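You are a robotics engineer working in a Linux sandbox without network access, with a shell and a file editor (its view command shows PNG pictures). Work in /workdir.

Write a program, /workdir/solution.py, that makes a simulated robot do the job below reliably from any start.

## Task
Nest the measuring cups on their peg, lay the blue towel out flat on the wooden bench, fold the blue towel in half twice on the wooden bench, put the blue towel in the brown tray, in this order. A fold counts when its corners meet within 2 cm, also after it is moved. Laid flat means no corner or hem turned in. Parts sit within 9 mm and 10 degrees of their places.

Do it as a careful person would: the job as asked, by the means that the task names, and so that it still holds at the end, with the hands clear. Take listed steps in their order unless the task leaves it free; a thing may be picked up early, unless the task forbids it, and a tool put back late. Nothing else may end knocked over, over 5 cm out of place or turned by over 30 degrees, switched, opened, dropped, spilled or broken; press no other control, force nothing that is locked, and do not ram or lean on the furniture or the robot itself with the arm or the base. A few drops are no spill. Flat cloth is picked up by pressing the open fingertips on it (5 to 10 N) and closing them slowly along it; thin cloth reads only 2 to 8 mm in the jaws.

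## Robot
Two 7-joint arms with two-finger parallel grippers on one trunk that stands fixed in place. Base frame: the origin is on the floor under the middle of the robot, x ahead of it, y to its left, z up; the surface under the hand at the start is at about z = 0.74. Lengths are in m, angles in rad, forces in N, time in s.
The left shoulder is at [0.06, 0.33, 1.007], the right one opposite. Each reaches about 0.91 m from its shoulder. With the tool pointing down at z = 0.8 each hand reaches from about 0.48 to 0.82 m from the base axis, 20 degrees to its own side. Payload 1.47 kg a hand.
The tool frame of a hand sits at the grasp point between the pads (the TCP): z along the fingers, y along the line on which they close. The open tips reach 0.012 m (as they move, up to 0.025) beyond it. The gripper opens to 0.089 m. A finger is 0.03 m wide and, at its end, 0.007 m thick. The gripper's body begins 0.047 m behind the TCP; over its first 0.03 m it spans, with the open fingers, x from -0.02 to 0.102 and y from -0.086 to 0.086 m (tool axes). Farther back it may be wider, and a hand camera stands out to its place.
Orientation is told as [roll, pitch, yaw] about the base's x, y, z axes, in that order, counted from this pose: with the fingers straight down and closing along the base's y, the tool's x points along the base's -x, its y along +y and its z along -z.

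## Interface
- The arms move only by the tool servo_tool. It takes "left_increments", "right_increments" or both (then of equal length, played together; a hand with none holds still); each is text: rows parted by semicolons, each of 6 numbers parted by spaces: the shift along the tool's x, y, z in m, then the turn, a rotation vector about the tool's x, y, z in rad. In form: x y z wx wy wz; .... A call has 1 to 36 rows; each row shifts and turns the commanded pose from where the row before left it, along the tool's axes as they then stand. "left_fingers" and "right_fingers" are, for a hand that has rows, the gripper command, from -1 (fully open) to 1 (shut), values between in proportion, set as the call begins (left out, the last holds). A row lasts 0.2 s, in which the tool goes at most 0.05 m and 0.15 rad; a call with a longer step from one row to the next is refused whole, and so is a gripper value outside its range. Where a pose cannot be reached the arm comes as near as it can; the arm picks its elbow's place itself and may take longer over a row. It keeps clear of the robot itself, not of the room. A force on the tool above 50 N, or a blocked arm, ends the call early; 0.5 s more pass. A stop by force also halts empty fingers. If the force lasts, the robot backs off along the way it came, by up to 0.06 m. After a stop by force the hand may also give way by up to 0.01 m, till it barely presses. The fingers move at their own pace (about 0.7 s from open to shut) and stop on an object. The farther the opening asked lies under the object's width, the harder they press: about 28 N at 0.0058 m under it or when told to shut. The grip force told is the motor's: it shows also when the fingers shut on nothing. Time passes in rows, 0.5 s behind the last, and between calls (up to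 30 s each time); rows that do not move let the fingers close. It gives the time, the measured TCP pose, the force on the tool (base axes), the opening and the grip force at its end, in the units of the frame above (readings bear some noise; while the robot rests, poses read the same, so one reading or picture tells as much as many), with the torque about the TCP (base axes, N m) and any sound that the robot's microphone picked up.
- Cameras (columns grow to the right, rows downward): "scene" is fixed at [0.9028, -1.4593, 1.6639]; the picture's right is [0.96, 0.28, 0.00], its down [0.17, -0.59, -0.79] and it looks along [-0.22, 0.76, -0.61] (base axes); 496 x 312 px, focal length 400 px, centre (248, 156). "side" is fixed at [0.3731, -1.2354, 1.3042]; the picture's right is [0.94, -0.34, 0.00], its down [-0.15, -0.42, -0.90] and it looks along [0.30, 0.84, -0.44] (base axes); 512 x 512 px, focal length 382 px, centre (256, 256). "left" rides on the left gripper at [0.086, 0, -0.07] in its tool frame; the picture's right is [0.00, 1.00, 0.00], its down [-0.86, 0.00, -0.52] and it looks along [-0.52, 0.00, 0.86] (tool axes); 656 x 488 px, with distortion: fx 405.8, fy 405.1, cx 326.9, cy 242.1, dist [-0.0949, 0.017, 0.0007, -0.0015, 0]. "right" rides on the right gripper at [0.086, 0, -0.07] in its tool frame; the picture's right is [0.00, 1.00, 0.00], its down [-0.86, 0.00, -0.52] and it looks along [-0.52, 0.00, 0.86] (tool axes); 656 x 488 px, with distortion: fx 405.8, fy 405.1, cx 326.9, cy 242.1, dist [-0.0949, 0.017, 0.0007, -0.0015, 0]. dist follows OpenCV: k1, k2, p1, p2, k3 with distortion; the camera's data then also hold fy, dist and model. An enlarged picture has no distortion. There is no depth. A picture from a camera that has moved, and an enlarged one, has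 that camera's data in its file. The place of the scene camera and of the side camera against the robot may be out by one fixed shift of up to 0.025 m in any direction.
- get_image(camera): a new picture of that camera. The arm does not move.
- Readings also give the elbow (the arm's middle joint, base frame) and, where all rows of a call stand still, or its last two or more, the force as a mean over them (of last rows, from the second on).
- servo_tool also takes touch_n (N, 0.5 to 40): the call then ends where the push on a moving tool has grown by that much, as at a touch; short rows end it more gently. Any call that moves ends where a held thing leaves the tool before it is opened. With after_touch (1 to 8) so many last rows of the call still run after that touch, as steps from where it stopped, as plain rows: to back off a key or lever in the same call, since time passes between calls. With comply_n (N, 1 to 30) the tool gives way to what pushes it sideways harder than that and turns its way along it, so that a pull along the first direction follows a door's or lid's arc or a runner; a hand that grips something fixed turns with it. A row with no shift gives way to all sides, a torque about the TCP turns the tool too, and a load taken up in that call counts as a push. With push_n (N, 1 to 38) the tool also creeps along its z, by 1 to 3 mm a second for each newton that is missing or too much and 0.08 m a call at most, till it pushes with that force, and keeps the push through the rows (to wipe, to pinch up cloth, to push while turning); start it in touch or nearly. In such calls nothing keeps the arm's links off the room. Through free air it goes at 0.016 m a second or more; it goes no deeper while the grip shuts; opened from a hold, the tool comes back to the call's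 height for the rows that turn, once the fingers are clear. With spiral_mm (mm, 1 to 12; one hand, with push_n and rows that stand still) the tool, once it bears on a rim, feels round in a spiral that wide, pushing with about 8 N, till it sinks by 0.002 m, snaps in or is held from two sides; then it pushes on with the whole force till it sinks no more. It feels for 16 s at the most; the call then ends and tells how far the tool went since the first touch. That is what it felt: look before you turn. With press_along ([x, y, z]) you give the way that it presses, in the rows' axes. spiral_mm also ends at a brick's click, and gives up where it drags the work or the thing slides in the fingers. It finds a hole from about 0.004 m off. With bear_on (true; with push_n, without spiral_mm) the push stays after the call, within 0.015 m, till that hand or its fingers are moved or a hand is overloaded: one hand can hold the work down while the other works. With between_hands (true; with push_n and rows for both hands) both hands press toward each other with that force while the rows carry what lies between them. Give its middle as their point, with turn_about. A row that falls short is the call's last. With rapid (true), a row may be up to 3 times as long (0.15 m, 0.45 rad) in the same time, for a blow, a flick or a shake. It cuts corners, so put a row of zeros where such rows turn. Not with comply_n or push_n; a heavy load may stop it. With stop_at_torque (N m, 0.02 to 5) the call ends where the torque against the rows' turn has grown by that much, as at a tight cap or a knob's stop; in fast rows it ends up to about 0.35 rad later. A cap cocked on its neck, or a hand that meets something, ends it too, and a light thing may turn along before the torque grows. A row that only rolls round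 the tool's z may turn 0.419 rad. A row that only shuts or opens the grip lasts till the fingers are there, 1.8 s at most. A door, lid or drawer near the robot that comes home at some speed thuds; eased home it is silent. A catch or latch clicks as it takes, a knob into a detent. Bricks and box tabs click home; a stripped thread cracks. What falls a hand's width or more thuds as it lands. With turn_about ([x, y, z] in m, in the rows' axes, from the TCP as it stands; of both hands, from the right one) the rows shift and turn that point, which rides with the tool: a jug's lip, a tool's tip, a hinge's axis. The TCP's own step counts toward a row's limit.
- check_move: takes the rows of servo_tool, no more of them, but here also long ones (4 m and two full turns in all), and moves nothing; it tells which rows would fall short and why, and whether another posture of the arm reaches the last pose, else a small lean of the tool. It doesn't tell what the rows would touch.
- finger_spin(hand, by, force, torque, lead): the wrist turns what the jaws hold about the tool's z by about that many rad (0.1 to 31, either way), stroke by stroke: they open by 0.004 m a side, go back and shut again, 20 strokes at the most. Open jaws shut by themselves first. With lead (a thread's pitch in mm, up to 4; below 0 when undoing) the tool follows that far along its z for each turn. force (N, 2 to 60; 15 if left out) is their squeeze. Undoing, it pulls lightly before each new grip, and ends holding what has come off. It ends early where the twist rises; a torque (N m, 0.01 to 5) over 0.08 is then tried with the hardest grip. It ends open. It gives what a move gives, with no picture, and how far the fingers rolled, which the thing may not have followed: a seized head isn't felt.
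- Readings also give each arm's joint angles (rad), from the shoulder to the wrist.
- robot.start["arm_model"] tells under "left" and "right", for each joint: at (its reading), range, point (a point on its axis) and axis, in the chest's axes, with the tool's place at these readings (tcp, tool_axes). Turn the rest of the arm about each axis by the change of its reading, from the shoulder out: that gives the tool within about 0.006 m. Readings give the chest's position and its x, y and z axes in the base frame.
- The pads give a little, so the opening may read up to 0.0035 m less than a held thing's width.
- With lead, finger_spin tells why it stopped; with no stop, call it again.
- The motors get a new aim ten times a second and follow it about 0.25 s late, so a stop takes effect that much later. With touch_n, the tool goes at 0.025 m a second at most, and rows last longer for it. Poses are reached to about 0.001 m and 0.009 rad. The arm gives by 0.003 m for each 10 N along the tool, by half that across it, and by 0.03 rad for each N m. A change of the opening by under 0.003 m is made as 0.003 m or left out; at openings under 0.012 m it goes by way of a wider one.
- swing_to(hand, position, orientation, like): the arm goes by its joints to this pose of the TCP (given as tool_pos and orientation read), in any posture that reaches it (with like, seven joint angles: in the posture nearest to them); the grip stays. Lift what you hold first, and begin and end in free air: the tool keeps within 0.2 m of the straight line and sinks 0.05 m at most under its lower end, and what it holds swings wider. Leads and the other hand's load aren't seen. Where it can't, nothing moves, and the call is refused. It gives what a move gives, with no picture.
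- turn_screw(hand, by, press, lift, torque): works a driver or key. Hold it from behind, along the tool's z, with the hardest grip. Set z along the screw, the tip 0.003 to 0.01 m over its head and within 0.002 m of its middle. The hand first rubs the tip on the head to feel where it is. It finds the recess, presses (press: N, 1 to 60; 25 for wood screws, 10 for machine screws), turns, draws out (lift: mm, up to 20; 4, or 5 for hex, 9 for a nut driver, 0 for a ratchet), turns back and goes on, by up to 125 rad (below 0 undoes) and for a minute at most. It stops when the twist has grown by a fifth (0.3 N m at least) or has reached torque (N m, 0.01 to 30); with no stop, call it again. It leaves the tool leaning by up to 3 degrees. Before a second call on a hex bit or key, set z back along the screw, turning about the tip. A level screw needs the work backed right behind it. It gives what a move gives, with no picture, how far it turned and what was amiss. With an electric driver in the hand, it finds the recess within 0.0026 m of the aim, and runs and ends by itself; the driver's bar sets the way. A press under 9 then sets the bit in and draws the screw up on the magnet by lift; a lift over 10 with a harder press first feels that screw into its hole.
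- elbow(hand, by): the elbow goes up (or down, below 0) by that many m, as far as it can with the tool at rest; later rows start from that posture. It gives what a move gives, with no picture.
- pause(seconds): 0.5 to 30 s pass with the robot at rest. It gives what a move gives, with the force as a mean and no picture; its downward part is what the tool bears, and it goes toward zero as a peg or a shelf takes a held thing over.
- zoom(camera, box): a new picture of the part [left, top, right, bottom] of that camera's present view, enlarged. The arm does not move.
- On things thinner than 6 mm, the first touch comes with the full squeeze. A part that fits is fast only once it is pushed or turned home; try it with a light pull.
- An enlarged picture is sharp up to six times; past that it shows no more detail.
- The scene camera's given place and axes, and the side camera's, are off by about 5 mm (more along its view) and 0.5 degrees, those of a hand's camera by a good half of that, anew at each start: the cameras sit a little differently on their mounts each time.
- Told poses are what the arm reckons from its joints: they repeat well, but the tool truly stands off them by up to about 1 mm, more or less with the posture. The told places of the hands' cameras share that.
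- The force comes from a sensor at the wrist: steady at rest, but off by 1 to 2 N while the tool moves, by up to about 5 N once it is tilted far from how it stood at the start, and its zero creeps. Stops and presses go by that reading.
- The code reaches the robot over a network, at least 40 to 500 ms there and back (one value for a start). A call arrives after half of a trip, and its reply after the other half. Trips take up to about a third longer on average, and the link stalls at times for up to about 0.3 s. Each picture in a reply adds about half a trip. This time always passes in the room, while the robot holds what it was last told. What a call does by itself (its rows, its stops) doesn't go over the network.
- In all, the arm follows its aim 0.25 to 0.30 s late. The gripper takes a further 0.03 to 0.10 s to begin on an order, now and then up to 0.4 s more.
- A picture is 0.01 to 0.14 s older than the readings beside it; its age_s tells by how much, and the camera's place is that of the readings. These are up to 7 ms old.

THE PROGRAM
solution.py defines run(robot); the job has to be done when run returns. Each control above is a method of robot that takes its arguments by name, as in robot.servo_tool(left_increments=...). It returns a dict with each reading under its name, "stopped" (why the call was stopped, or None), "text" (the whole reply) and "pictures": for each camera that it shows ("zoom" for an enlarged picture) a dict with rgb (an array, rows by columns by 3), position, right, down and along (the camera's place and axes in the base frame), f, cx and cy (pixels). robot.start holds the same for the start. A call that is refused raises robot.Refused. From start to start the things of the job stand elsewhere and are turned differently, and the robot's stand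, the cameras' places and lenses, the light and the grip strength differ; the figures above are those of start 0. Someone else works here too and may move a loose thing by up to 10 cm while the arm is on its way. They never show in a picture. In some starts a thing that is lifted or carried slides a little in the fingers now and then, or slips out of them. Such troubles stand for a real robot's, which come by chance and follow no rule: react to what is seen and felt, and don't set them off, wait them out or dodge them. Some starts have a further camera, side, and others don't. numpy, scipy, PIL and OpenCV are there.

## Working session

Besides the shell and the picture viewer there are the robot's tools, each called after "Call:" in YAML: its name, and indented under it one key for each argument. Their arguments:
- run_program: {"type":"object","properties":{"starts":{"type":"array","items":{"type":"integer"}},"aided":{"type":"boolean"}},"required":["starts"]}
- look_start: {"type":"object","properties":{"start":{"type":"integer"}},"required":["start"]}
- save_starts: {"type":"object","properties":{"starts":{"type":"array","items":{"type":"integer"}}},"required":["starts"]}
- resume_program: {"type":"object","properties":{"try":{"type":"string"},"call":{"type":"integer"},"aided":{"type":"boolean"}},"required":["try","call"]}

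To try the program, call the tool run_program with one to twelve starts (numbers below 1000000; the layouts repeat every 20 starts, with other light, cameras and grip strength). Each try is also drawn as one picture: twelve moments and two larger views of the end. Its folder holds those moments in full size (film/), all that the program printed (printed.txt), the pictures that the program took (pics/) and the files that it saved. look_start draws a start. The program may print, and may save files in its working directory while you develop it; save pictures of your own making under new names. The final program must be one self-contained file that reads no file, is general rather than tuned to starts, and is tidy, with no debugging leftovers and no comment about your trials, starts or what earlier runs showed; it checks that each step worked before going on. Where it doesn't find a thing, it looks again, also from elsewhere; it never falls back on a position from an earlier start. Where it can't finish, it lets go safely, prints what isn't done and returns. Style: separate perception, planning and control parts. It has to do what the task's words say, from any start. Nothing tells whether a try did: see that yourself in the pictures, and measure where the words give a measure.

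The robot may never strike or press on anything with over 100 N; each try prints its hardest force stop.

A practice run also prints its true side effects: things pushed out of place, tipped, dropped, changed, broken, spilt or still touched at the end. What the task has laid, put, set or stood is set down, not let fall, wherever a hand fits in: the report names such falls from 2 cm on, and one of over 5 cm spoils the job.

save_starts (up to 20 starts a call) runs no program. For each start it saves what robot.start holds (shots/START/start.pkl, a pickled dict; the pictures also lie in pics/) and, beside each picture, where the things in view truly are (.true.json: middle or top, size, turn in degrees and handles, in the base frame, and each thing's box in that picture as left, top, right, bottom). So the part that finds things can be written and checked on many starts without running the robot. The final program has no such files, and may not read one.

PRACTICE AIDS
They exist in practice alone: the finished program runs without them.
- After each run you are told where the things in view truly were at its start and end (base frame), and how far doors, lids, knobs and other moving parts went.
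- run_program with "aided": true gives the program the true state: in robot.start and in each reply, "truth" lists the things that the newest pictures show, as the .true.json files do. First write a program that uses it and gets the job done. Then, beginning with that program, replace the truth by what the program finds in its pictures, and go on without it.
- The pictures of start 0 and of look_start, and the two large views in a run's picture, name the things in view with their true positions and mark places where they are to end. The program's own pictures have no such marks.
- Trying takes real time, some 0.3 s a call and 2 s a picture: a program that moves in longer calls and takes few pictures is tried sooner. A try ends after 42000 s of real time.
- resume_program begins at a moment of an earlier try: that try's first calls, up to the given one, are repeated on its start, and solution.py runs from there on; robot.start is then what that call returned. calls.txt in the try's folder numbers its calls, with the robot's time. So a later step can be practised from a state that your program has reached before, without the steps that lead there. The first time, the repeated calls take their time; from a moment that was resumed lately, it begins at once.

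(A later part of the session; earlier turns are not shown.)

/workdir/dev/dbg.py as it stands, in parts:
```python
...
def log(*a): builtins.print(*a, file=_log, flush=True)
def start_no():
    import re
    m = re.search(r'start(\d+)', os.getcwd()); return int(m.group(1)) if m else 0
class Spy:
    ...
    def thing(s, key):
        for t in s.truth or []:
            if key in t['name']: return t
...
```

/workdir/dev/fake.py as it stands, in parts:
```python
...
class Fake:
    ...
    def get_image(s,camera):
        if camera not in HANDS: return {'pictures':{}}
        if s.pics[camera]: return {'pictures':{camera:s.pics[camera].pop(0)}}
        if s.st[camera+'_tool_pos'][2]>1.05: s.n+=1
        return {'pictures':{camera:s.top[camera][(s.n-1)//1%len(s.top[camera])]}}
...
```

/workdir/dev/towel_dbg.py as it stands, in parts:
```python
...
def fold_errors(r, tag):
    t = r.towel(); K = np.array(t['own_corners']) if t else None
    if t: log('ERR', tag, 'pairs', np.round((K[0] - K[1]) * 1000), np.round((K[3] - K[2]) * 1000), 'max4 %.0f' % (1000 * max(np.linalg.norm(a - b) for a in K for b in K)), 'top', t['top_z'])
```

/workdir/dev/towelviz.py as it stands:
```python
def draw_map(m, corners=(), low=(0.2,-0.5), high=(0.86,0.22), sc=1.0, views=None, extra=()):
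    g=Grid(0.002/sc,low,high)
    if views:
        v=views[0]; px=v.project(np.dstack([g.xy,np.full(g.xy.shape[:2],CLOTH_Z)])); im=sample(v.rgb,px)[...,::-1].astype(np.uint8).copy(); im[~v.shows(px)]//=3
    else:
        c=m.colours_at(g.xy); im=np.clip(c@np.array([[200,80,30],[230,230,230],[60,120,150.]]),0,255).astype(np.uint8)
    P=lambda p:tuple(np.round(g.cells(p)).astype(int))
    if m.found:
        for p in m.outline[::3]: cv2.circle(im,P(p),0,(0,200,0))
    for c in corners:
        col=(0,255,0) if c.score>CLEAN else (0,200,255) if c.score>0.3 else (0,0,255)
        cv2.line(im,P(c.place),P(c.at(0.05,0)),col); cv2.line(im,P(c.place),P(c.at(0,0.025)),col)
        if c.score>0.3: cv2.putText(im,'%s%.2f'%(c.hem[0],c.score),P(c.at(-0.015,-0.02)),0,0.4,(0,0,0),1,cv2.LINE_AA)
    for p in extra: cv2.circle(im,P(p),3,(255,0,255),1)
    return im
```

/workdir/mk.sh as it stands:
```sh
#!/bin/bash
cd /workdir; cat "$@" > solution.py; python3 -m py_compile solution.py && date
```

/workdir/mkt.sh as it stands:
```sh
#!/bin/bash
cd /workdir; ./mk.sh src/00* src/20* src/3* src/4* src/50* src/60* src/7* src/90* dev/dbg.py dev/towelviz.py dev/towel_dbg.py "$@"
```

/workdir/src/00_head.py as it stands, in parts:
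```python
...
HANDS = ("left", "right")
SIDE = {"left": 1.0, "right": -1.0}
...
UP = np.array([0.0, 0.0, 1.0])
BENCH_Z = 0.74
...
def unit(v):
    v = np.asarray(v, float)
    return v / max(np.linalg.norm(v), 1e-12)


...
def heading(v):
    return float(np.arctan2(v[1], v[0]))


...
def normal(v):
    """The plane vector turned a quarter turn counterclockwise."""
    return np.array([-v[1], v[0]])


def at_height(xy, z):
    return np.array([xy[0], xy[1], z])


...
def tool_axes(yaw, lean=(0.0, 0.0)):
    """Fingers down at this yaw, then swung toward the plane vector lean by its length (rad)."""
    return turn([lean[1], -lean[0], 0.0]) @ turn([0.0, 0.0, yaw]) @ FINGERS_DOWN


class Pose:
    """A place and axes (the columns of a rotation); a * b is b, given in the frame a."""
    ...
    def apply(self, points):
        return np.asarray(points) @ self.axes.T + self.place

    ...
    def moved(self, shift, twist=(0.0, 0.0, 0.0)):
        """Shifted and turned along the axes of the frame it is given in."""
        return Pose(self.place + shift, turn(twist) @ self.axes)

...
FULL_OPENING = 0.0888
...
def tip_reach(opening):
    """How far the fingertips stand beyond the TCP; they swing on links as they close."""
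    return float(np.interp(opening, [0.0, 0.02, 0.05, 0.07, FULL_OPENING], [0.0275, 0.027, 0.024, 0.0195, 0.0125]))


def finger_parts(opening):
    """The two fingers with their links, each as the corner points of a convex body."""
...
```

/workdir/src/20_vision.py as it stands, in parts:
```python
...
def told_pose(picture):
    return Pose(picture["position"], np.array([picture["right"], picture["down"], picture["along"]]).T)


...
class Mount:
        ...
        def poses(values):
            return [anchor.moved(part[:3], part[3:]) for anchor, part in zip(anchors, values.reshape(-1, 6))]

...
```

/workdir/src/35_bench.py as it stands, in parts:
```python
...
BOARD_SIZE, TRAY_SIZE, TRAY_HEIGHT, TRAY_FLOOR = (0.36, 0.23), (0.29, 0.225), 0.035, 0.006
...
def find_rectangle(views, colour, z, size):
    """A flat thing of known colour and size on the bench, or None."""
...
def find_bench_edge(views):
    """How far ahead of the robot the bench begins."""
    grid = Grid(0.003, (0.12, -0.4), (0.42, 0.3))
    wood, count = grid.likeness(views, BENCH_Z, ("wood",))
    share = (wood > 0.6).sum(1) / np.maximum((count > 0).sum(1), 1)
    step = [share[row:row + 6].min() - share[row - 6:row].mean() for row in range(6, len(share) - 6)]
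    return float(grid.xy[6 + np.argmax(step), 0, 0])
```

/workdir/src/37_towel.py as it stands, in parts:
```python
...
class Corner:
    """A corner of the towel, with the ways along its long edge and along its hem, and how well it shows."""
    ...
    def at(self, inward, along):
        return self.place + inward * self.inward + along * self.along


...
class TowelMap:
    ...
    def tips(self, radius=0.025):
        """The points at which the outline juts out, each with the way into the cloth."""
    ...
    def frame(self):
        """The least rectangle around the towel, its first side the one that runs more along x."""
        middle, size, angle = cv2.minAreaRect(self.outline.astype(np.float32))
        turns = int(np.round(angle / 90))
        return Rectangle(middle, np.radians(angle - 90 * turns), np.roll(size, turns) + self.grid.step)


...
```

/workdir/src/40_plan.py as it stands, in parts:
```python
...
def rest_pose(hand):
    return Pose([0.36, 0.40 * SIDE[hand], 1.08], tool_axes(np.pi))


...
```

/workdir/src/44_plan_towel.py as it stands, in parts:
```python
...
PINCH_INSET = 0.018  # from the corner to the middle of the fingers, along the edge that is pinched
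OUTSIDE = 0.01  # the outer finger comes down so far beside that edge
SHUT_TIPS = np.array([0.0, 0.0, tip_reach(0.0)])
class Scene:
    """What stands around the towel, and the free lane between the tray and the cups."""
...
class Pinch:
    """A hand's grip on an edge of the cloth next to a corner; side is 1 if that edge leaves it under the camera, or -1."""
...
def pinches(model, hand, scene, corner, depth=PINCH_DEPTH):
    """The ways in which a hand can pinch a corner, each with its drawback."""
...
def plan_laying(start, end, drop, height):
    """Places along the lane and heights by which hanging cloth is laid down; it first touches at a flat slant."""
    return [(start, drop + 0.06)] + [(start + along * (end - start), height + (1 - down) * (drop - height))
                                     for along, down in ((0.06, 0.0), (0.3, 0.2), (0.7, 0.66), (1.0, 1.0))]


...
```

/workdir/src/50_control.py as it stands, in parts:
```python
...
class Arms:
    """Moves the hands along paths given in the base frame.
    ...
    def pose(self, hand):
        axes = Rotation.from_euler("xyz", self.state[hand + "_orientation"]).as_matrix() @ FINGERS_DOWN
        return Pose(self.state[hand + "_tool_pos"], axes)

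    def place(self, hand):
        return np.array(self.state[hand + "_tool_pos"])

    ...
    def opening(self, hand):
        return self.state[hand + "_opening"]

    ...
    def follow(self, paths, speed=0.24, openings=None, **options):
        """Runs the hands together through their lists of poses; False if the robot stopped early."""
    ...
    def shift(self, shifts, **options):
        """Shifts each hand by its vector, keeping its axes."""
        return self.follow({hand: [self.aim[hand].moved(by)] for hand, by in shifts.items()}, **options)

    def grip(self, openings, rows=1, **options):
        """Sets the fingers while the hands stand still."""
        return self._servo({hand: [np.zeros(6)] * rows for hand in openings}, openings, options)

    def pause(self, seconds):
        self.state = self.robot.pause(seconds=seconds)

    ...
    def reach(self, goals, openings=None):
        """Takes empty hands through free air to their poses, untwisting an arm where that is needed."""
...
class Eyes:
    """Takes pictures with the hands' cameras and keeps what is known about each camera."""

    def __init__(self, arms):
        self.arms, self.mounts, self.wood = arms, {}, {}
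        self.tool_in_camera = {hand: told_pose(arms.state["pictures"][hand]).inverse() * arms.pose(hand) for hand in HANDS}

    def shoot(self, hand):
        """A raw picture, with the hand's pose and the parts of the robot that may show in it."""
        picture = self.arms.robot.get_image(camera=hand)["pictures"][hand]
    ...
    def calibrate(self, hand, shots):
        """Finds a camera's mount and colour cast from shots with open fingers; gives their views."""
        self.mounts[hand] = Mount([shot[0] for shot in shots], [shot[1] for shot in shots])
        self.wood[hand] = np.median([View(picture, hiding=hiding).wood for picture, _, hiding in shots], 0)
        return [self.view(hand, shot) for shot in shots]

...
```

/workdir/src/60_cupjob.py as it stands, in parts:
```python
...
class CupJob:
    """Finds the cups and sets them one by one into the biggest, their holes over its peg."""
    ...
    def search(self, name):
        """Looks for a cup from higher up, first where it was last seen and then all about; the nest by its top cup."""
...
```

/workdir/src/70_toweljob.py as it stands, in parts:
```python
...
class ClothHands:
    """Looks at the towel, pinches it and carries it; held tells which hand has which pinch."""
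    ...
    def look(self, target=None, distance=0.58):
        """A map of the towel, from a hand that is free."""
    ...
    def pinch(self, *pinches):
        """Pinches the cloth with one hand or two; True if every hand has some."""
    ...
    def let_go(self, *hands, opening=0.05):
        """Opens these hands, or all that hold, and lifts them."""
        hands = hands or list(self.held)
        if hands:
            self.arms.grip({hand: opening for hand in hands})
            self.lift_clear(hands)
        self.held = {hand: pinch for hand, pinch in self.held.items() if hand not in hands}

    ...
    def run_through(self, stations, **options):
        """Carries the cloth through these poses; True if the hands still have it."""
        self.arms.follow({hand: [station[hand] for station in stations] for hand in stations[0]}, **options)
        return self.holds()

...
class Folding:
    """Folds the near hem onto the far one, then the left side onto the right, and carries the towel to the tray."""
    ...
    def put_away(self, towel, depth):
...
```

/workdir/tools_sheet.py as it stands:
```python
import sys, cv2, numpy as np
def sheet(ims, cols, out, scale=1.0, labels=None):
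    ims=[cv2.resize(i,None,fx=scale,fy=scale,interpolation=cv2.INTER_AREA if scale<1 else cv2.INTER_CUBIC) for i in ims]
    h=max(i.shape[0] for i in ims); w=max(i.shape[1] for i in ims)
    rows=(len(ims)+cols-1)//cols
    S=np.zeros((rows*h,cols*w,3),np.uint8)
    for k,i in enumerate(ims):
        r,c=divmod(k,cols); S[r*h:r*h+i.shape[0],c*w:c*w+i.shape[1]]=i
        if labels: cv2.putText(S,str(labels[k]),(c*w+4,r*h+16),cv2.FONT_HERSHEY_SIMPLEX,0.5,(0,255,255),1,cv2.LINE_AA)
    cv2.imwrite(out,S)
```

```bash
cd /workdir; cat >> dev/towel_dbg.py <<'EOF'
import glob, json
def load_pic(f):
    d = json.load(open(f[:-4] + '.json')); d['rgb'] = cv2.imread(f)[:, :, ::-1].copy(); return d
def resume_setup(robot, run):
    """Rebuilds what the survey of an earlier try found."""
    first = pickle.load(open('/workdir/shots/%d/start.pkl' % start_no(), 'rb'))
    r = Spy(robot); now = dict(robot.start); r.start = first
    arms = Arms(r); eyes = Eyes(arms); views = {}
    for hand in HANDS:
        pics = [load_pic(f) for f in sorted(glob.glob('/workdir/runs/%s_start%d/pics/*_%s.png' % (run, start_no(), hand)))[1:5]]
        tools = [told_pose(p) * eyes.tool_in_camera[hand] for p in pics]
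        views[hand] = eyes.calibrate(hand, [(p, t, [t.apply(part) for part in finger_parts(FULL_OPENING)]) for p, t in zip(pics, tools)])[1:]
    job = CupJob(arms, eyes, views['left'])
    scene = Scene(find_bench_edge(views['left'] + views['right']), find_rectangle(views['right'], 'brown', BENCH_Z + 0.02, TRAY_SIZE), job.board, [job.cups['teal']])
    arms.state = now; arms.aim = {hand: arms.pose(hand) for hand in HANDS}
    return r, arms, eyes, ClothHands(arms, eyes, scene)
def true_corners(r):
    r.get_image(camera='scene'); return np.array(r.thing('towel')['own_corners'])
def run_no():
    import re
    return int(re.search(r'(\d+)_', os.path.basename(os.getcwd())).group(1))
EOF
cat > dev/run_e1.py <<'EOF'
def run(robot):
    r, arms, eyes, hands = resume_setup(robot, '016')
    K = true_corners(r); near = np.argsort(K[:, 0])[:2]; ids = dict(zip(HANDS, near[np.argsort(-K[near, 1])]))
    # depth, outside, push, tilt (hand leaning so the fingers point inward), staged
    trials = [(0.018, 0.01, 6, 0), (0.024, 0.01, 6, 0), (0.012, 0.01, 6, 0), (0.03, 0.01, 6, 0), (0.018, 0.02, 6, 0), (0.024, 0.01, 3, 0),
              (0.024, 0.01, 6, 0.06), (0.024, 0.01, 6, -0.1), (0.018, 0.003, 10, 0), (0.04, 0.01, 6, 0)]
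    for depth, outside, push, tilt in trials:
        K = true_corners(r); poses = {}; C = {}
        along = unit(K[ids['right'], :2] - K[ids['left'], :2]); inward = normal(along); opening = depth + outside
        for hand in HANDS:
            c = C[hand] = Corner(K[ids[hand], :2], inward, SIDE[hand] * along)
            axes = tool_axes(heading(-(1 if hand == 'left' else -1) * c.along), tilt * inward)
            poses[hand] = Pose(at_height(c.at((depth - outside) / 2, 0.018), BENCH_Z + abs(tilt) * opening / 2) - tip_reach(opening) * axes[:, 2], axes)
        ops = {h: opening for h in HANDS}
        if arms.place('right')[2] > 0.9: arms.reach({h: p.moved(0.1 * UP) for h, p in poses.items()}, ops)
        arms.follow({h: [p.moved(0.03 * UP), p.moved(0.006 * UP)] for h, p in poses.items()}, openings=ops, speed=0.12)
        arms.grip(ops, rows=4, push_n=push)
        arms.grip({h: 0.0 for h in HANDS}, rows=4, push_n=push)
        down = dict(arms.aim)
        arms.follow({h: [down[h].moved(at_height(0.02 * inward, 0.05))] for h in HANDS}, speed=0.1)
        K1 = true_corners(r)
        for h in HANDS: eyes.shoot(h)
        rel = lambda K, h, o: np.round(1000 * np.array([(K[ids[h]] - o)[:2] @ inward, (K[ids[h]] - o)[:2] @ C[h].along, (K[ids[h]] - o)[2]]))
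        log('TRIAL', depth, outside, push, tilt, 'z0', np.round((K[list(ids.values()), 2] - .741) * 1000), '| held', [(arms.opening(h), rel(K1, h, hands.tips(h))) for h in HANDS])
        arms.follow({h: [down[h].moved(0.004 * UP)] for h in HANDS}, speed=0.1)
        arms.grip({h: 0.04 for h in HANDS})
        arms.shift({h: 0.04 * UP for h in HANDS}, speed=0.1)
        K2 = true_corners(r)
        log('   released', [rel(K2, h, at_height(C[h].place, 0.741)) for h in HANDS], r.thing('towel')['top_z'])
        for h in HANDS: eyes.shoot(h)
EOF
./mkt.sh dev/run_e1.py
```

```text
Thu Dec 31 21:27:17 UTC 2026
```

Call:
resume_program:
  try: "016_start4"
  call: 98
  aided: true

```text
start 4: the program ran to its end; ended at 305 s after 142 calls; force stops 0; side effects: none; picture: runs/017_start4/film.png
truly, at the start (base frame, m): teal measuring cup middle [0.352, 0.195, 0.784], turned -29.0 degrees; yellow measuring cup middle [0.383, 0.382, 0.772], turned 137.0 degrees; pink measuring cup middle [0.511, 0.243, 0.772], turned 173.0 degrees; orange measuring cup middle [0.641, 0.104, 0.757], turned 31.0 degrees; white measuring cup middle [0.627, 0.388, 0.772], turned 152.0 degrees; blue towel middle [0.422, -0.187, 0.761], its own corners [[0.538, -0.233, 0.743], [0.421, -0.116, 0.759], [0.437, -0.127, 0.774], [0.382, -0.307, 0.761]], 26% lying open; wooden bench top [0.615, -0.11, 0.74], turned -90.0 degrees; linen tray top [0.398, -0.419, 0.746], turned -80.0 degrees; cup board middle [0.466, 0.288, 0.746], turned -97.0 degrees; brown tray middle [0.398, -0.419, 0.757], turned -80.0 degrees
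truly, at the end (base frame, m): teal measuring cup middle [0.352, 0.195, 0.784], turned -29.0 degrees; yellow measuring cup middle [0.35, 0.19, 0.777], turned -29.0 degrees; pink measuring cup middle [0.55, 0.308, 0.772], turned 173.0 degrees; orange measuring cup middle [0.641, 0.104, 0.757], turned 31.0 degrees; white measuring cup middle [0.627, 0.388, 0.772], turned 152.0 degrees; blue towel middle [0.441, -0.13, 0.741], its own corners [[0.211, 0.029, 0.752], [0.657, 0.039, 0.746], [0.67, -0.295, 0.741], [0.227, -0.287, 0.741]], 98% lying open; wooden bench top [0.615, -0.11, 0.74], turned -90.0 degrees; linen tray top [0.398, -0.419, 0.746], turned -80.0 degrees; brown tray middle [0.398, -0.419, 0.757], turned -80.0 degrees; cup board middle [0.466, 0.288, 0.746], turned -97.0 degrees
```

```bash
cd /workdir; grep -E "^(TRIAL|   released)" runs/017_start4/log.txt | sed 's/array//g'; ls runs/017_start4/pics | grep png | tr '\n' ' '
```

```text
TRIAL 0.018 0.01 6 0 z0 [1. 0.] | held [(0.0, ([-29., -20., -41.])), (0.0, ([-27., -18., -45.]))]
   released [([-6., -3.,  3.]), ([-4.,  1.,  0.])] 0.754
TRIAL 0.024 0.01 6 0 z0 [3. 0.] | held [(0.0015, ([ 1., -3., 16.])), (0.0, ([-32.,  -9., -37.]))]
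   released [([-1.,  2., 16.]), ([-8.,  9.,  0.])] 0.757
TRIAL 0.012 0.01 6 0 z0 [16.  0.] | held [(0.0025, ([ -0., -21.,  12.])), (0.0, ([-28., -11., -45.]))]
   released [([-7.,  1., 13.]), ([-4.,  3.,  0.])] 0.754
TRIAL 0.03 0.01 6 0 z0 [13.  0.] | held [(0.0025, ([  1., -15.,  25.])), (0.0021, ([ -1., -14.,   2.]))]
   released [([-16.,   1.,  11.]), ([-10.,   1.,   0.])] 0.752
TRIAL 0.018 0.02 6 0 z0 [11.  0.] | held [(0.0021, ([  1., -11.,  17.])), (0.0025, ([ -1., -11.,   2.]))]
   released [([-7., -1., 17.]), ([-15.,  -2.,   0.])] 0.758
TRIAL 0.024 0.01 3 0 z0 [17.  0.] | held [(0.0021, ([ 0., -8., 18.])), (0.0021, ([ -0., -11.,   1.]))]
   released [([-6.,  8., 18.]), ([-7., -5.,  0.])] 0.759
TRIAL 0.024 0.01 6 0.06 z0 [18.  0.] | held [(0.0025, ([-1., -5., 25.])), (0.0021, ([ -0., -10.,   2.]))]
   released [([-17.,  -1.,  13.]), ([-6.,  2.,  0.])] 0.754
TRIAL 0.024 0.01 6 -0.1 z0 [13.  0.] | held [(0.0, ([-45., -13., -38.])), (0.0021, ([ -1., -14.,   2.]))]
   released [([-20.,   4.,   7.]), ([-7., -3.,  0.])] 0.755
TRIAL 0.018 0.003 10 0 z0 [7. 0.] | held [(0.0, ([-26., -18., -34.])), (0.0025, ([  0., -15.,   3.]))]
   released [([1., 0., 7.]), ([-3., -2.,  0.])] 0.755
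TRIAL 0.04 0.01 6 0 z0 [7. 0.] | held [(0.0029, ([  0., -19.,  23.])), (0.0029, ([ 0., -8.,  3.]))]
   released [([-19.,   3.,  11.]), ([-13.,  -3.,   0.])] 0.756
124_scene.png 125_scene.png 132_scene.png 133_left.png 134_right.png 138_scene.png 139_left.png 140_right.png 141_scene.png 146_scene.png 147_left.png 148_right.png 152_scene.png 153_left.png 154_right.png 155_scene.png 160_scene.png 161_left.png 162_right.png 166_scene.png 167_left.png 168_right.png 169_scene.png 174_scene.png 175_left.png 176_right.png 180_scene.png 181_left.png 182_right.png 183_scene.png 188_scene.png 189_left.png 190_right.png 194_scene.png 195_left.png 196_right.png 197_scene.png 202_scene.png 203_left.png 204_right.png 208_scene.png 209_left.png 210_right.png 211_scene.png 216_scene.png 217_left.png 218_right.png 222_scene.png 223_left.png 224_right.png 225_scene.png 230_scene.png 231_left.png 232_right.png 236_scene.png 237_left.png 238_right.png 239_scene.png 244_scene.png 245_left.png 246_right.png 250_scene.png 251_left.png 252_right.png 253_scene.png 258_scene.png 259_left.png 260_right.png 264_scene.png 265_left.png 266_right.png 
```

```bash
cd /workdir; python3 - <<'EOF'
import cv2
from tools_sheet import sheet
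ims=[];L=[]
for n in ['147_left','153_left','175_left','181_left','259_left','265_left','176_right','182_right','204_right','210_right','260_right','266_right']:
    ims.append(cv2.imread(f'runs/017_start4/pics/{n}.png')[90:440,140:520]); L.append(n)
sheet(ims,4,'tmp/a.png',1.0,L)
EOF
```

```text
(no output)
```

View /workdir/tmp/a.png

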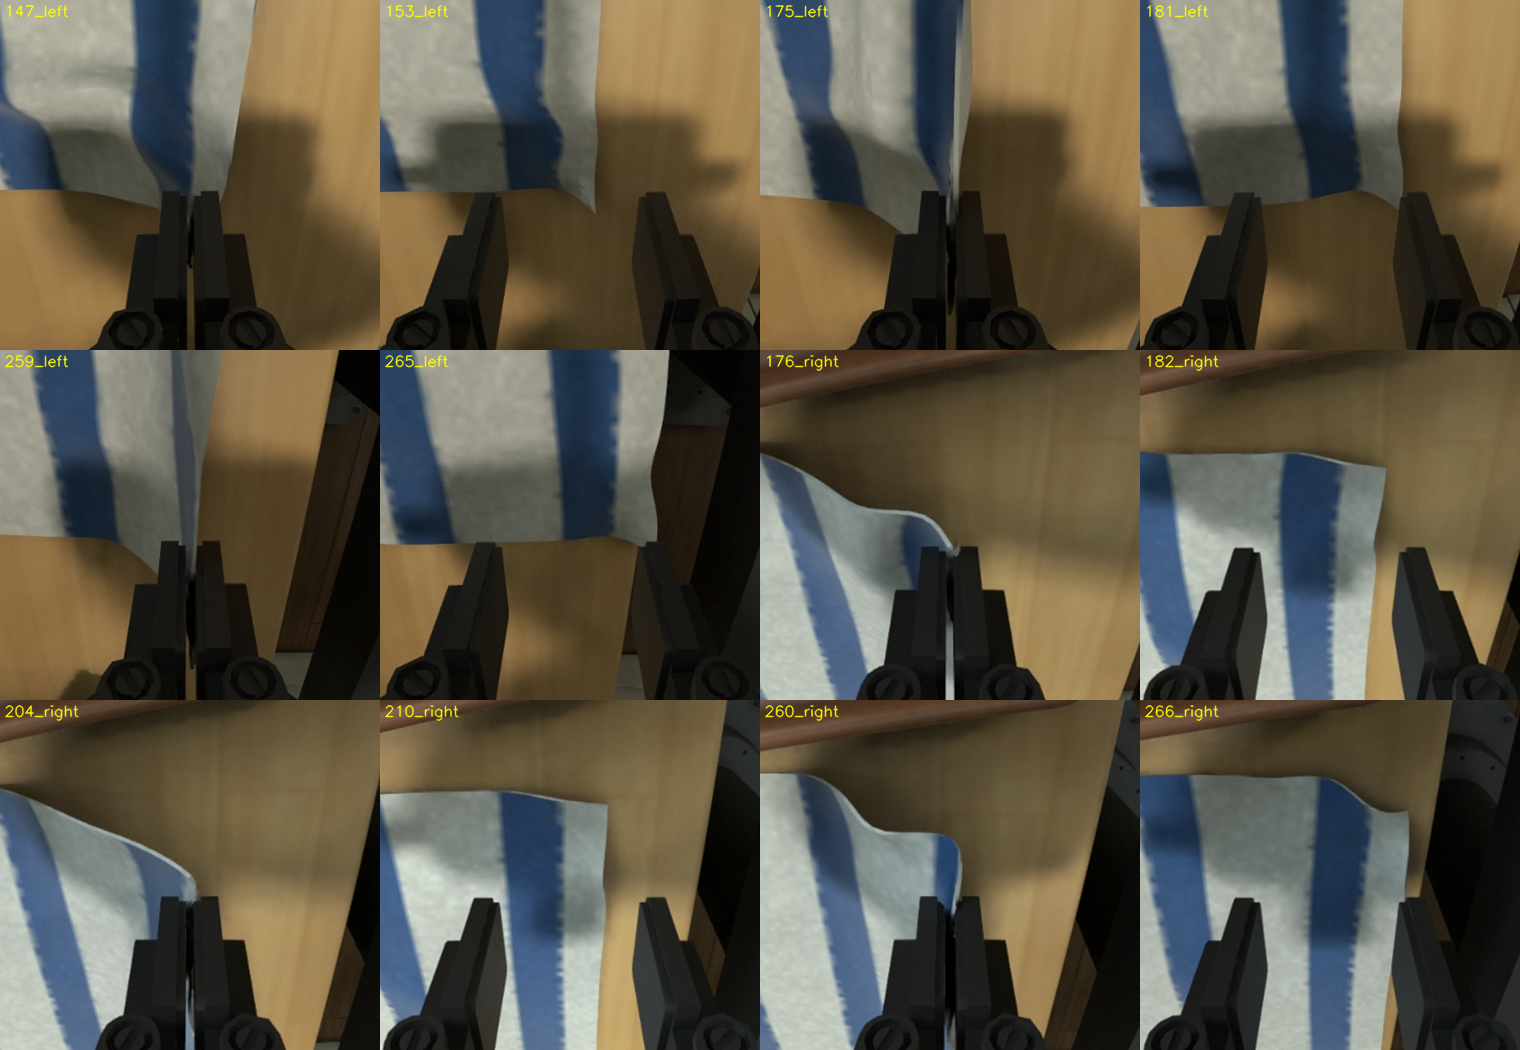

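```bash
cd /workdir; cat > dev/run_e2.py <<'EOF'
def ridge(hand, centre, along, side, opening):
    inward = normal(along); depth = opening - OUTSIDE
    return Pinch(hand, Corner(centre - (depth - OUTSIDE) / 2 * inward - PINCH_INSET * along, inward, along), side, depth)
def pose_of(pinch, xy, h, along, lean):
    axes = tool_axes(heading(-pinch.side * np.asarray(along)), lean)
    return Pose(at_height(xy, BENCH_Z + h) - axes @ SHUT_TIPS, axes)
def pinch_with(hands, pinches, push):
    arms = hands.arms; pinches = {p.hand: p for p in pinches}; ops = {h: p.opening for h, p in pinches.items()}
    ok = arms.reach({h: pinches[h].pose.moved(0.11 * UP) if h in pinches else rest_pose(h) for h in HANDS}, ops)
    arms.follow({h: [p.pose.moved(0.05 * UP), p.pose.moved(0.008 * UP)] for h, p in pinches.items()}, speed=0.12)
    arms.grip(ops, rows=4, push_n=push); arms.grip({h: 0.0 for h in pinches}, rows=4, push_n=push)
    hands.held.update(pinches); arms.shift({h: 0.02 * UP for h in pinches}, speed=0.1)
    log('  PINCH', ok, {h: arms.opening(h) for h in pinches})
def run(robot):
    r, arms, eyes, hands = resume_setup(robot, '016'); s = start_no()
    op1, op2, push2 = {4: (0.05, 0.05, 6), 5: (0.06, 0.075, 10), 6: (0.04, 0.06, 14)}[s]
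    K = true_corners(r)[:, :2]; mids = sorted([(K[0] + K[1]) / 2, (K[2] + K[3]) / 2], key=lambda p: -p[1]); along = unit(mids[1] - mids[0])
    P = {h: ridge(h, m + SIDE[h] * PINCH_INSET * along, SIDE[h] * along, -1, op1) for h, m in zip(HANDS, mids)}
    pinch_with(hands, P.values(), 6)
    span, c = hands.span() - 0.003, (mids[0] + mids[1]) / 2
    st = lambda x, h, lean=0.0: {k: pose_of(P[k], (x, c[1] + SIDE[k] * span / 2), h, (0, -SIDE[k]), (lean, 0)) for k in HANDS}
    hands.run_through([st(c[0], 0.1), st(c[0] + 0.03, 0.25), st(0.69, 0.26, 0.35)], speed=0.15); arms.pause(1); r.towel('side' if 'side' in r.start['pictures'] else 'scene')
    drop = 0.225 - op1 / 2
    hands.run_through([st(x, h, 0.35) for x, h in plan_laying(0.69, 0.43, drop, 0.014)[1:]], speed=0.1); r.towel()
    arms.grip({h: 0.04 for h in HANDS}); arms.shift({h: np.array([-0.04, 0, 0.01]) for h in HANDS}, speed=0.08); hands.let_go()
    towel = hands.look(); fold_errors(r, 'fold1'); f = towel.frame(); log('frame', f.middle, f.angle, f.size)
    ends = {'left': -1, 'right': 1}
    P = {h: ridge(h, f.at([e * (f.size[0] / 2 - 0.024), 0]), -e * f.axes[0], -1, op2) for h, e in ends.items()}
    pinch_with(hands, P.values(), push2)
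    span, c = hands.span() - 0.003, f.middle
    st = lambda y, h, lean=0.0: {k: pose_of(P[k], (c[0] + e * span / 2, y), h, (-e, 0), (0, lean)) for k, e in ends.items()}
    hands.run_through([st(c[1], 0.1), st(c[1], 0.2)], speed=0.1); arms.pause(1); r.towel('side' if 'side' in r.start['pictures'] else 'scene'); eyes.shoot('right')
    drop = 0.168 - op2 / 2
    hands.run_through([st(y, h) for y, h in plan_laying(c[1] + 0.08, c[1] - 0.11, drop, 0.014)], speed=0.1); r.towel()
    arms.grip({h: 0.04 for h in HANDS}); arms.shift({h: np.array([0, -0.035, 0.01]) for h in HANDS}, speed=0.08); hands.let_go()
    towel = hands.look(); fold_errors(r, 'fold2'); f = towel.frame(); log('frame', f.middle, f.angle, f.size)
    Folding(hands).put_away(towel, 0.04)
    hands.look(hands.scene.tray.middle, 0.45); fold_errors(r, 'tray')
EOF
./mkt.sh dev/run_e2.py
```

```text
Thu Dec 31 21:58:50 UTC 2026
```

Call:
resume_program:
  try: "016_start4"
  call: 98
  aided: true

```text
start 4: the program ran to its end; ended at 279 s after 49 calls; force stops 0; side effects: none; picture: runs/018_start4/film.png
truly, at the start (base frame, m): teal measuring cup middle [0.352, 0.195, 0.784], turned -29.0 degrees; yellow measuring cup middle [0.383, 0.382, 0.772], turned 137.0 degrees; pink measuring cup middle [0.511, 0.243, 0.772], turned 173.0 degrees; orange measuring cup middle [0.641, 0.104, 0.757], turned 31.0 degrees; white measuring cup middle [0.627, 0.388, 0.772], turned 152.0 degrees; blue towel middle [0.422, -0.187, 0.761], its own corners [[0.538, -0.233, 0.743], [0.421, -0.116, 0.759], [0.437, -0.127, 0.774], [0.382, -0.307, 0.761]], 26% lying open; wooden bench top [0.615, -0.11, 0.74], turned -90.0 degrees; linen tray top [0.398, -0.419, 0.746], turned -80.0 degrees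; cup board middle [0.466, 0.288, 0.746], turned -97.0 degrees; brown tray middle [0.398, -0.419, 0.757], turned -80.0 degrees
truly, at the end (base frame, m): teal measuring cup middle [0.352, 0.195, 0.784], turned -29.0 degrees; yellow measuring cup middle [0.35, 0.19, 0.777], turned -29.0 degrees; pink measuring cup middle [0.55, 0.308, 0.772], turned 173.0 degrees; orange measuring cup middle [0.642, 0.104, 0.756], turned 31.0 degrees; white measuring cup middle [0.627, 0.388, 0.772], turned 152.0 degrees; blue towel middle [0.589, -0.023, 0.753], its own corners [[0.627, 0.056, 0.741], [0.627, 0.079, 0.741], [0.77, -0.052, 0.742], [0.482, -0.043, 0.741]], 25% lying open; wooden bench top [0.615, -0.11, 0.74], turned -90.0 degrees; linen tray top [0.414, -0.422, 0.746], turned -79.0 degrees; brown tray middle [0.414, -0.422, 0.757], turned -79.0 degrees; cup board middle [0.466, 0.288, 0.746], turned -97.0 degrees
```

```bash
cd /workdir && grep -E "PINCH|TOWEL|ERR|frame" runs/018_start4/log.txt | head -50; ls runs/018_start4 runs/018_start4/pics | head -80; cat dev/run_e2.py
```

```text
  PINCH True {'left': 0.0025, 'right': 0.0325}
   TOWEL open 0.23 top 1.019 [[0.772, 0.052, 0.815], [0.754, 0.032, 0.807], [0.684, -0.136, 0.741], [0.49, -0.003, 0.741]] {}
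   TOWEL open 0.22 top 0.793 [[0.613, 0.06, 0.744], [0.627, 0.053, 0.76], [0.681, -0.125, 0.741], [0.465, -0.016, 0.741]] {}
   TOWEL open 0.22 top 0.791 [[0.613, 0.062, 0.743], [0.627, 0.054, 0.758], [0.681, -0.125, 0.741], [0.465, -0.016, 0.741]] {}
ERR fold1 pairs [-14.   8. -15.] [-216.  109.    0.] max4 242 top 0.791
frame [ 0.572 -0.011] -0.522788974889833 [0.312 0.178]
  PINCH True {'left': 0.0, 'right': 0.0029}
   TOWEL open 0.21 top 0.853 [[0.626, 0.063, 0.741], [0.635, 0.054, 0.748], [0.73, -0.029, 0.814], [0.472, -0.023, 0.741]] {}
   TOWEL open 0.21 top 0.87 [[0.626, 0.063, 0.741], [0.633, 0.065, 0.741], [0.73, -0.015, 0.832], [0.475, -0.027, 0.741]] {}
   TOWEL open 0.25 top 0.789 [[0.622, 0.07, 0.741], [0.629, 0.081, 0.741], [0.767, -0.039, 0.741], [0.476, -0.027, 0.741]] {}
ERR fold2 pairs [ -7. -11.   0.] [-291.   12.    0.] max4 291 top 0.789
frame [ 0.604 -0.015] 0.3537032128050209 [0.31  0.206]
  PINCH {'right': 0.0}
   TOWEL open 0.25 top 0.777 [[0.627, 0.056, 0.741], [0.627, 0.079, 0.741], [0.77, -0.052, 0.742], [0.482, -0.043, 0.741]] {}
ERR tray pairs [  0. -23.   0.] [-288.    9.   -1.] max4 288 top 0.777
runs/018_start4:
calls.txt
film
film.png
log.txt
map_01.png
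map_02.png
map_03.png
pics
printed.txt
solution.py

runs/018_start4/pics:
125_scene.json
125_scene.png
134_side.json
134_side.png
137_scene.json
137_scene.png
143_right.json
143_right.png
144_scene.json
144_scene.png
153_side.json
153_side.png
154_right.json
154_right.png
156_scene.json
156_scene.png
164_right.json
164_right.png
165_scene.json
165_scene.png
176_left.json
176_left.png
177_scene.json
177_scene.png
def ridge(hand, centre, along, side, opening):
    inward = normal(along); depth = opening - OUTSIDE
    return Pinch(hand, Corner(centre - (depth - OUTSIDE) / 2 * inward - PINCH_INSET * along, inward, along), side, depth)
def pose_of(pinch, xy, h, along, lean):
    axes = tool_axes(heading(-pinch.side * np.asarray(along)), lean)
    return Pose(at_height(xy, BENCH_Z + h) - axes @ SHUT_TIPS, axes)
def pinch_with(hands, pinches, push):
    arms = hands.arms; pinches = {p.hand: p for p in pinches}; ops = {h: p.opening for h, p in pinches.items()}
    ok = arms.reach({h: pinches[h].pose.moved(0.11 * UP) if h in pinches else rest_pose(h) for h in HANDS}, ops)
    arms.follow({h: [p.pose.moved(0.05 * UP), p.pose.moved(0.008 * UP)] for h, p in pinches.items()}, speed=0.12)
    arms.grip(ops, rows=4, push_n=push); arms.grip({h: 0.0 for h in pinches}, rows=4, push_n=push)
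    hands.held.update(pinches); arms.shift({h: 0.02 * UP for h in pinches}, speed=0.1)
    log('  PINCH', ok, {h: arms.opening(h) for h in pinches})
def run(robot):
    r, arms, eyes, hands = resume_setup(robot, '016'); s = start_no()
    op1, op2, push2 = {4: (0.05, 0.05, 6), 5: (0.06, 0.075, 10), 6: (0.04, 0.06, 14)}[s]
    K = true_corners(r)[:, :2]; mids = sorted([(K[0] + K[1]) / 2, (K[2] + K[3]) / 2], key=lambda p: -p[1]); along = unit(mids[1] - mids[0])
    P = {h: ridge(h, m + SIDE[h] * PINCH_INSET * along, SIDE[h] * along, -1, op1) for h, m in zip(HANDS, mids)}
    pinch_with(hands, P.values(), 6)
    span, c = hands.span() - 0.003, (mids[0] + mids[1]) / 2
    st = lambda x, h, lean=0.0: {k: pose_of(P[k], (x, c[1] + SIDE[k] * span / 2), h, (0, -SIDE[k]), (lean, 0)) for k in HANDS}
    hands.run_through([st(c[0], 0.1), st(c[0] + 0.03, 0.25), st(0.69, 0.26, 0.35)], speed=0.15); arms.pause(1); r.towel('side' if 'side' in r.start['pictures'] else 'scene')
    drop = 0.225 - op1 / 2
    hands.run_through([st(x, h, 0.35) for x, h in plan_laying(0.69, 0.43, drop, 0.014)[1:]], speed=0.1); r.towel()
    arms.grip({h: 0.04 for h in HANDS}); arms.shift({h: np.array([-0.04, 0, 0.01]) for h in HANDS}, speed=0.08); hands.let_go()
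    towel = hands.look(); fold_errors(r, 'fold1'); f = towel.frame(); log('frame', f.middle, f.angle, f.size)
    ends = {'left': -1, 'right': 1}
    P = {h: ridge(h, f.at([e * (f.size[0] / 2 - 0.024), 0]), -e * f.axes[0], -1, op2) for h, e in ends.items()}
    pinch_with(hands, P.values(), push2)
    span, c = hands.span() - 0.003, f.middle
    st = lambda y, h, lean=0.0: {k: pose_of(P[k], (c[0] + e * span / 2, y), h, (-e, 0), (0, lean)) for k, e in ends.items()}
    hands.run_through([st(c[1], 0.1), st(c[1], 0.2)], speed=0.1); arms.pause(1); r.towel('side' if 'side' in r.start['pictures'] else 'scene'); eyes.shoot('right')
    drop = 0.168 - op2 / 2
    hands.run_through([st(y, h) for y, h in plan_laying(c[1] + 0.08, c[1] - 0.11, drop, 0.014)], speed=0.1); r.towel()
    arms.grip({h: 0.04 for h in HANDS}); arms.shift({h: np.array([0, -0.035, 0.01]) for h in HANDS}, speed=0.08); hands.let_go()
    towel = hands.look(); fold_errors(r, 'fold2'); f = towel.frame(); log('frame', f.middle, f.angle, f.size)
    Folding(hands).put_away(towel, 0.04)
    hands.look(hands.scene.tray.middle, 0.45); fold_errors(r, 'tray')
```

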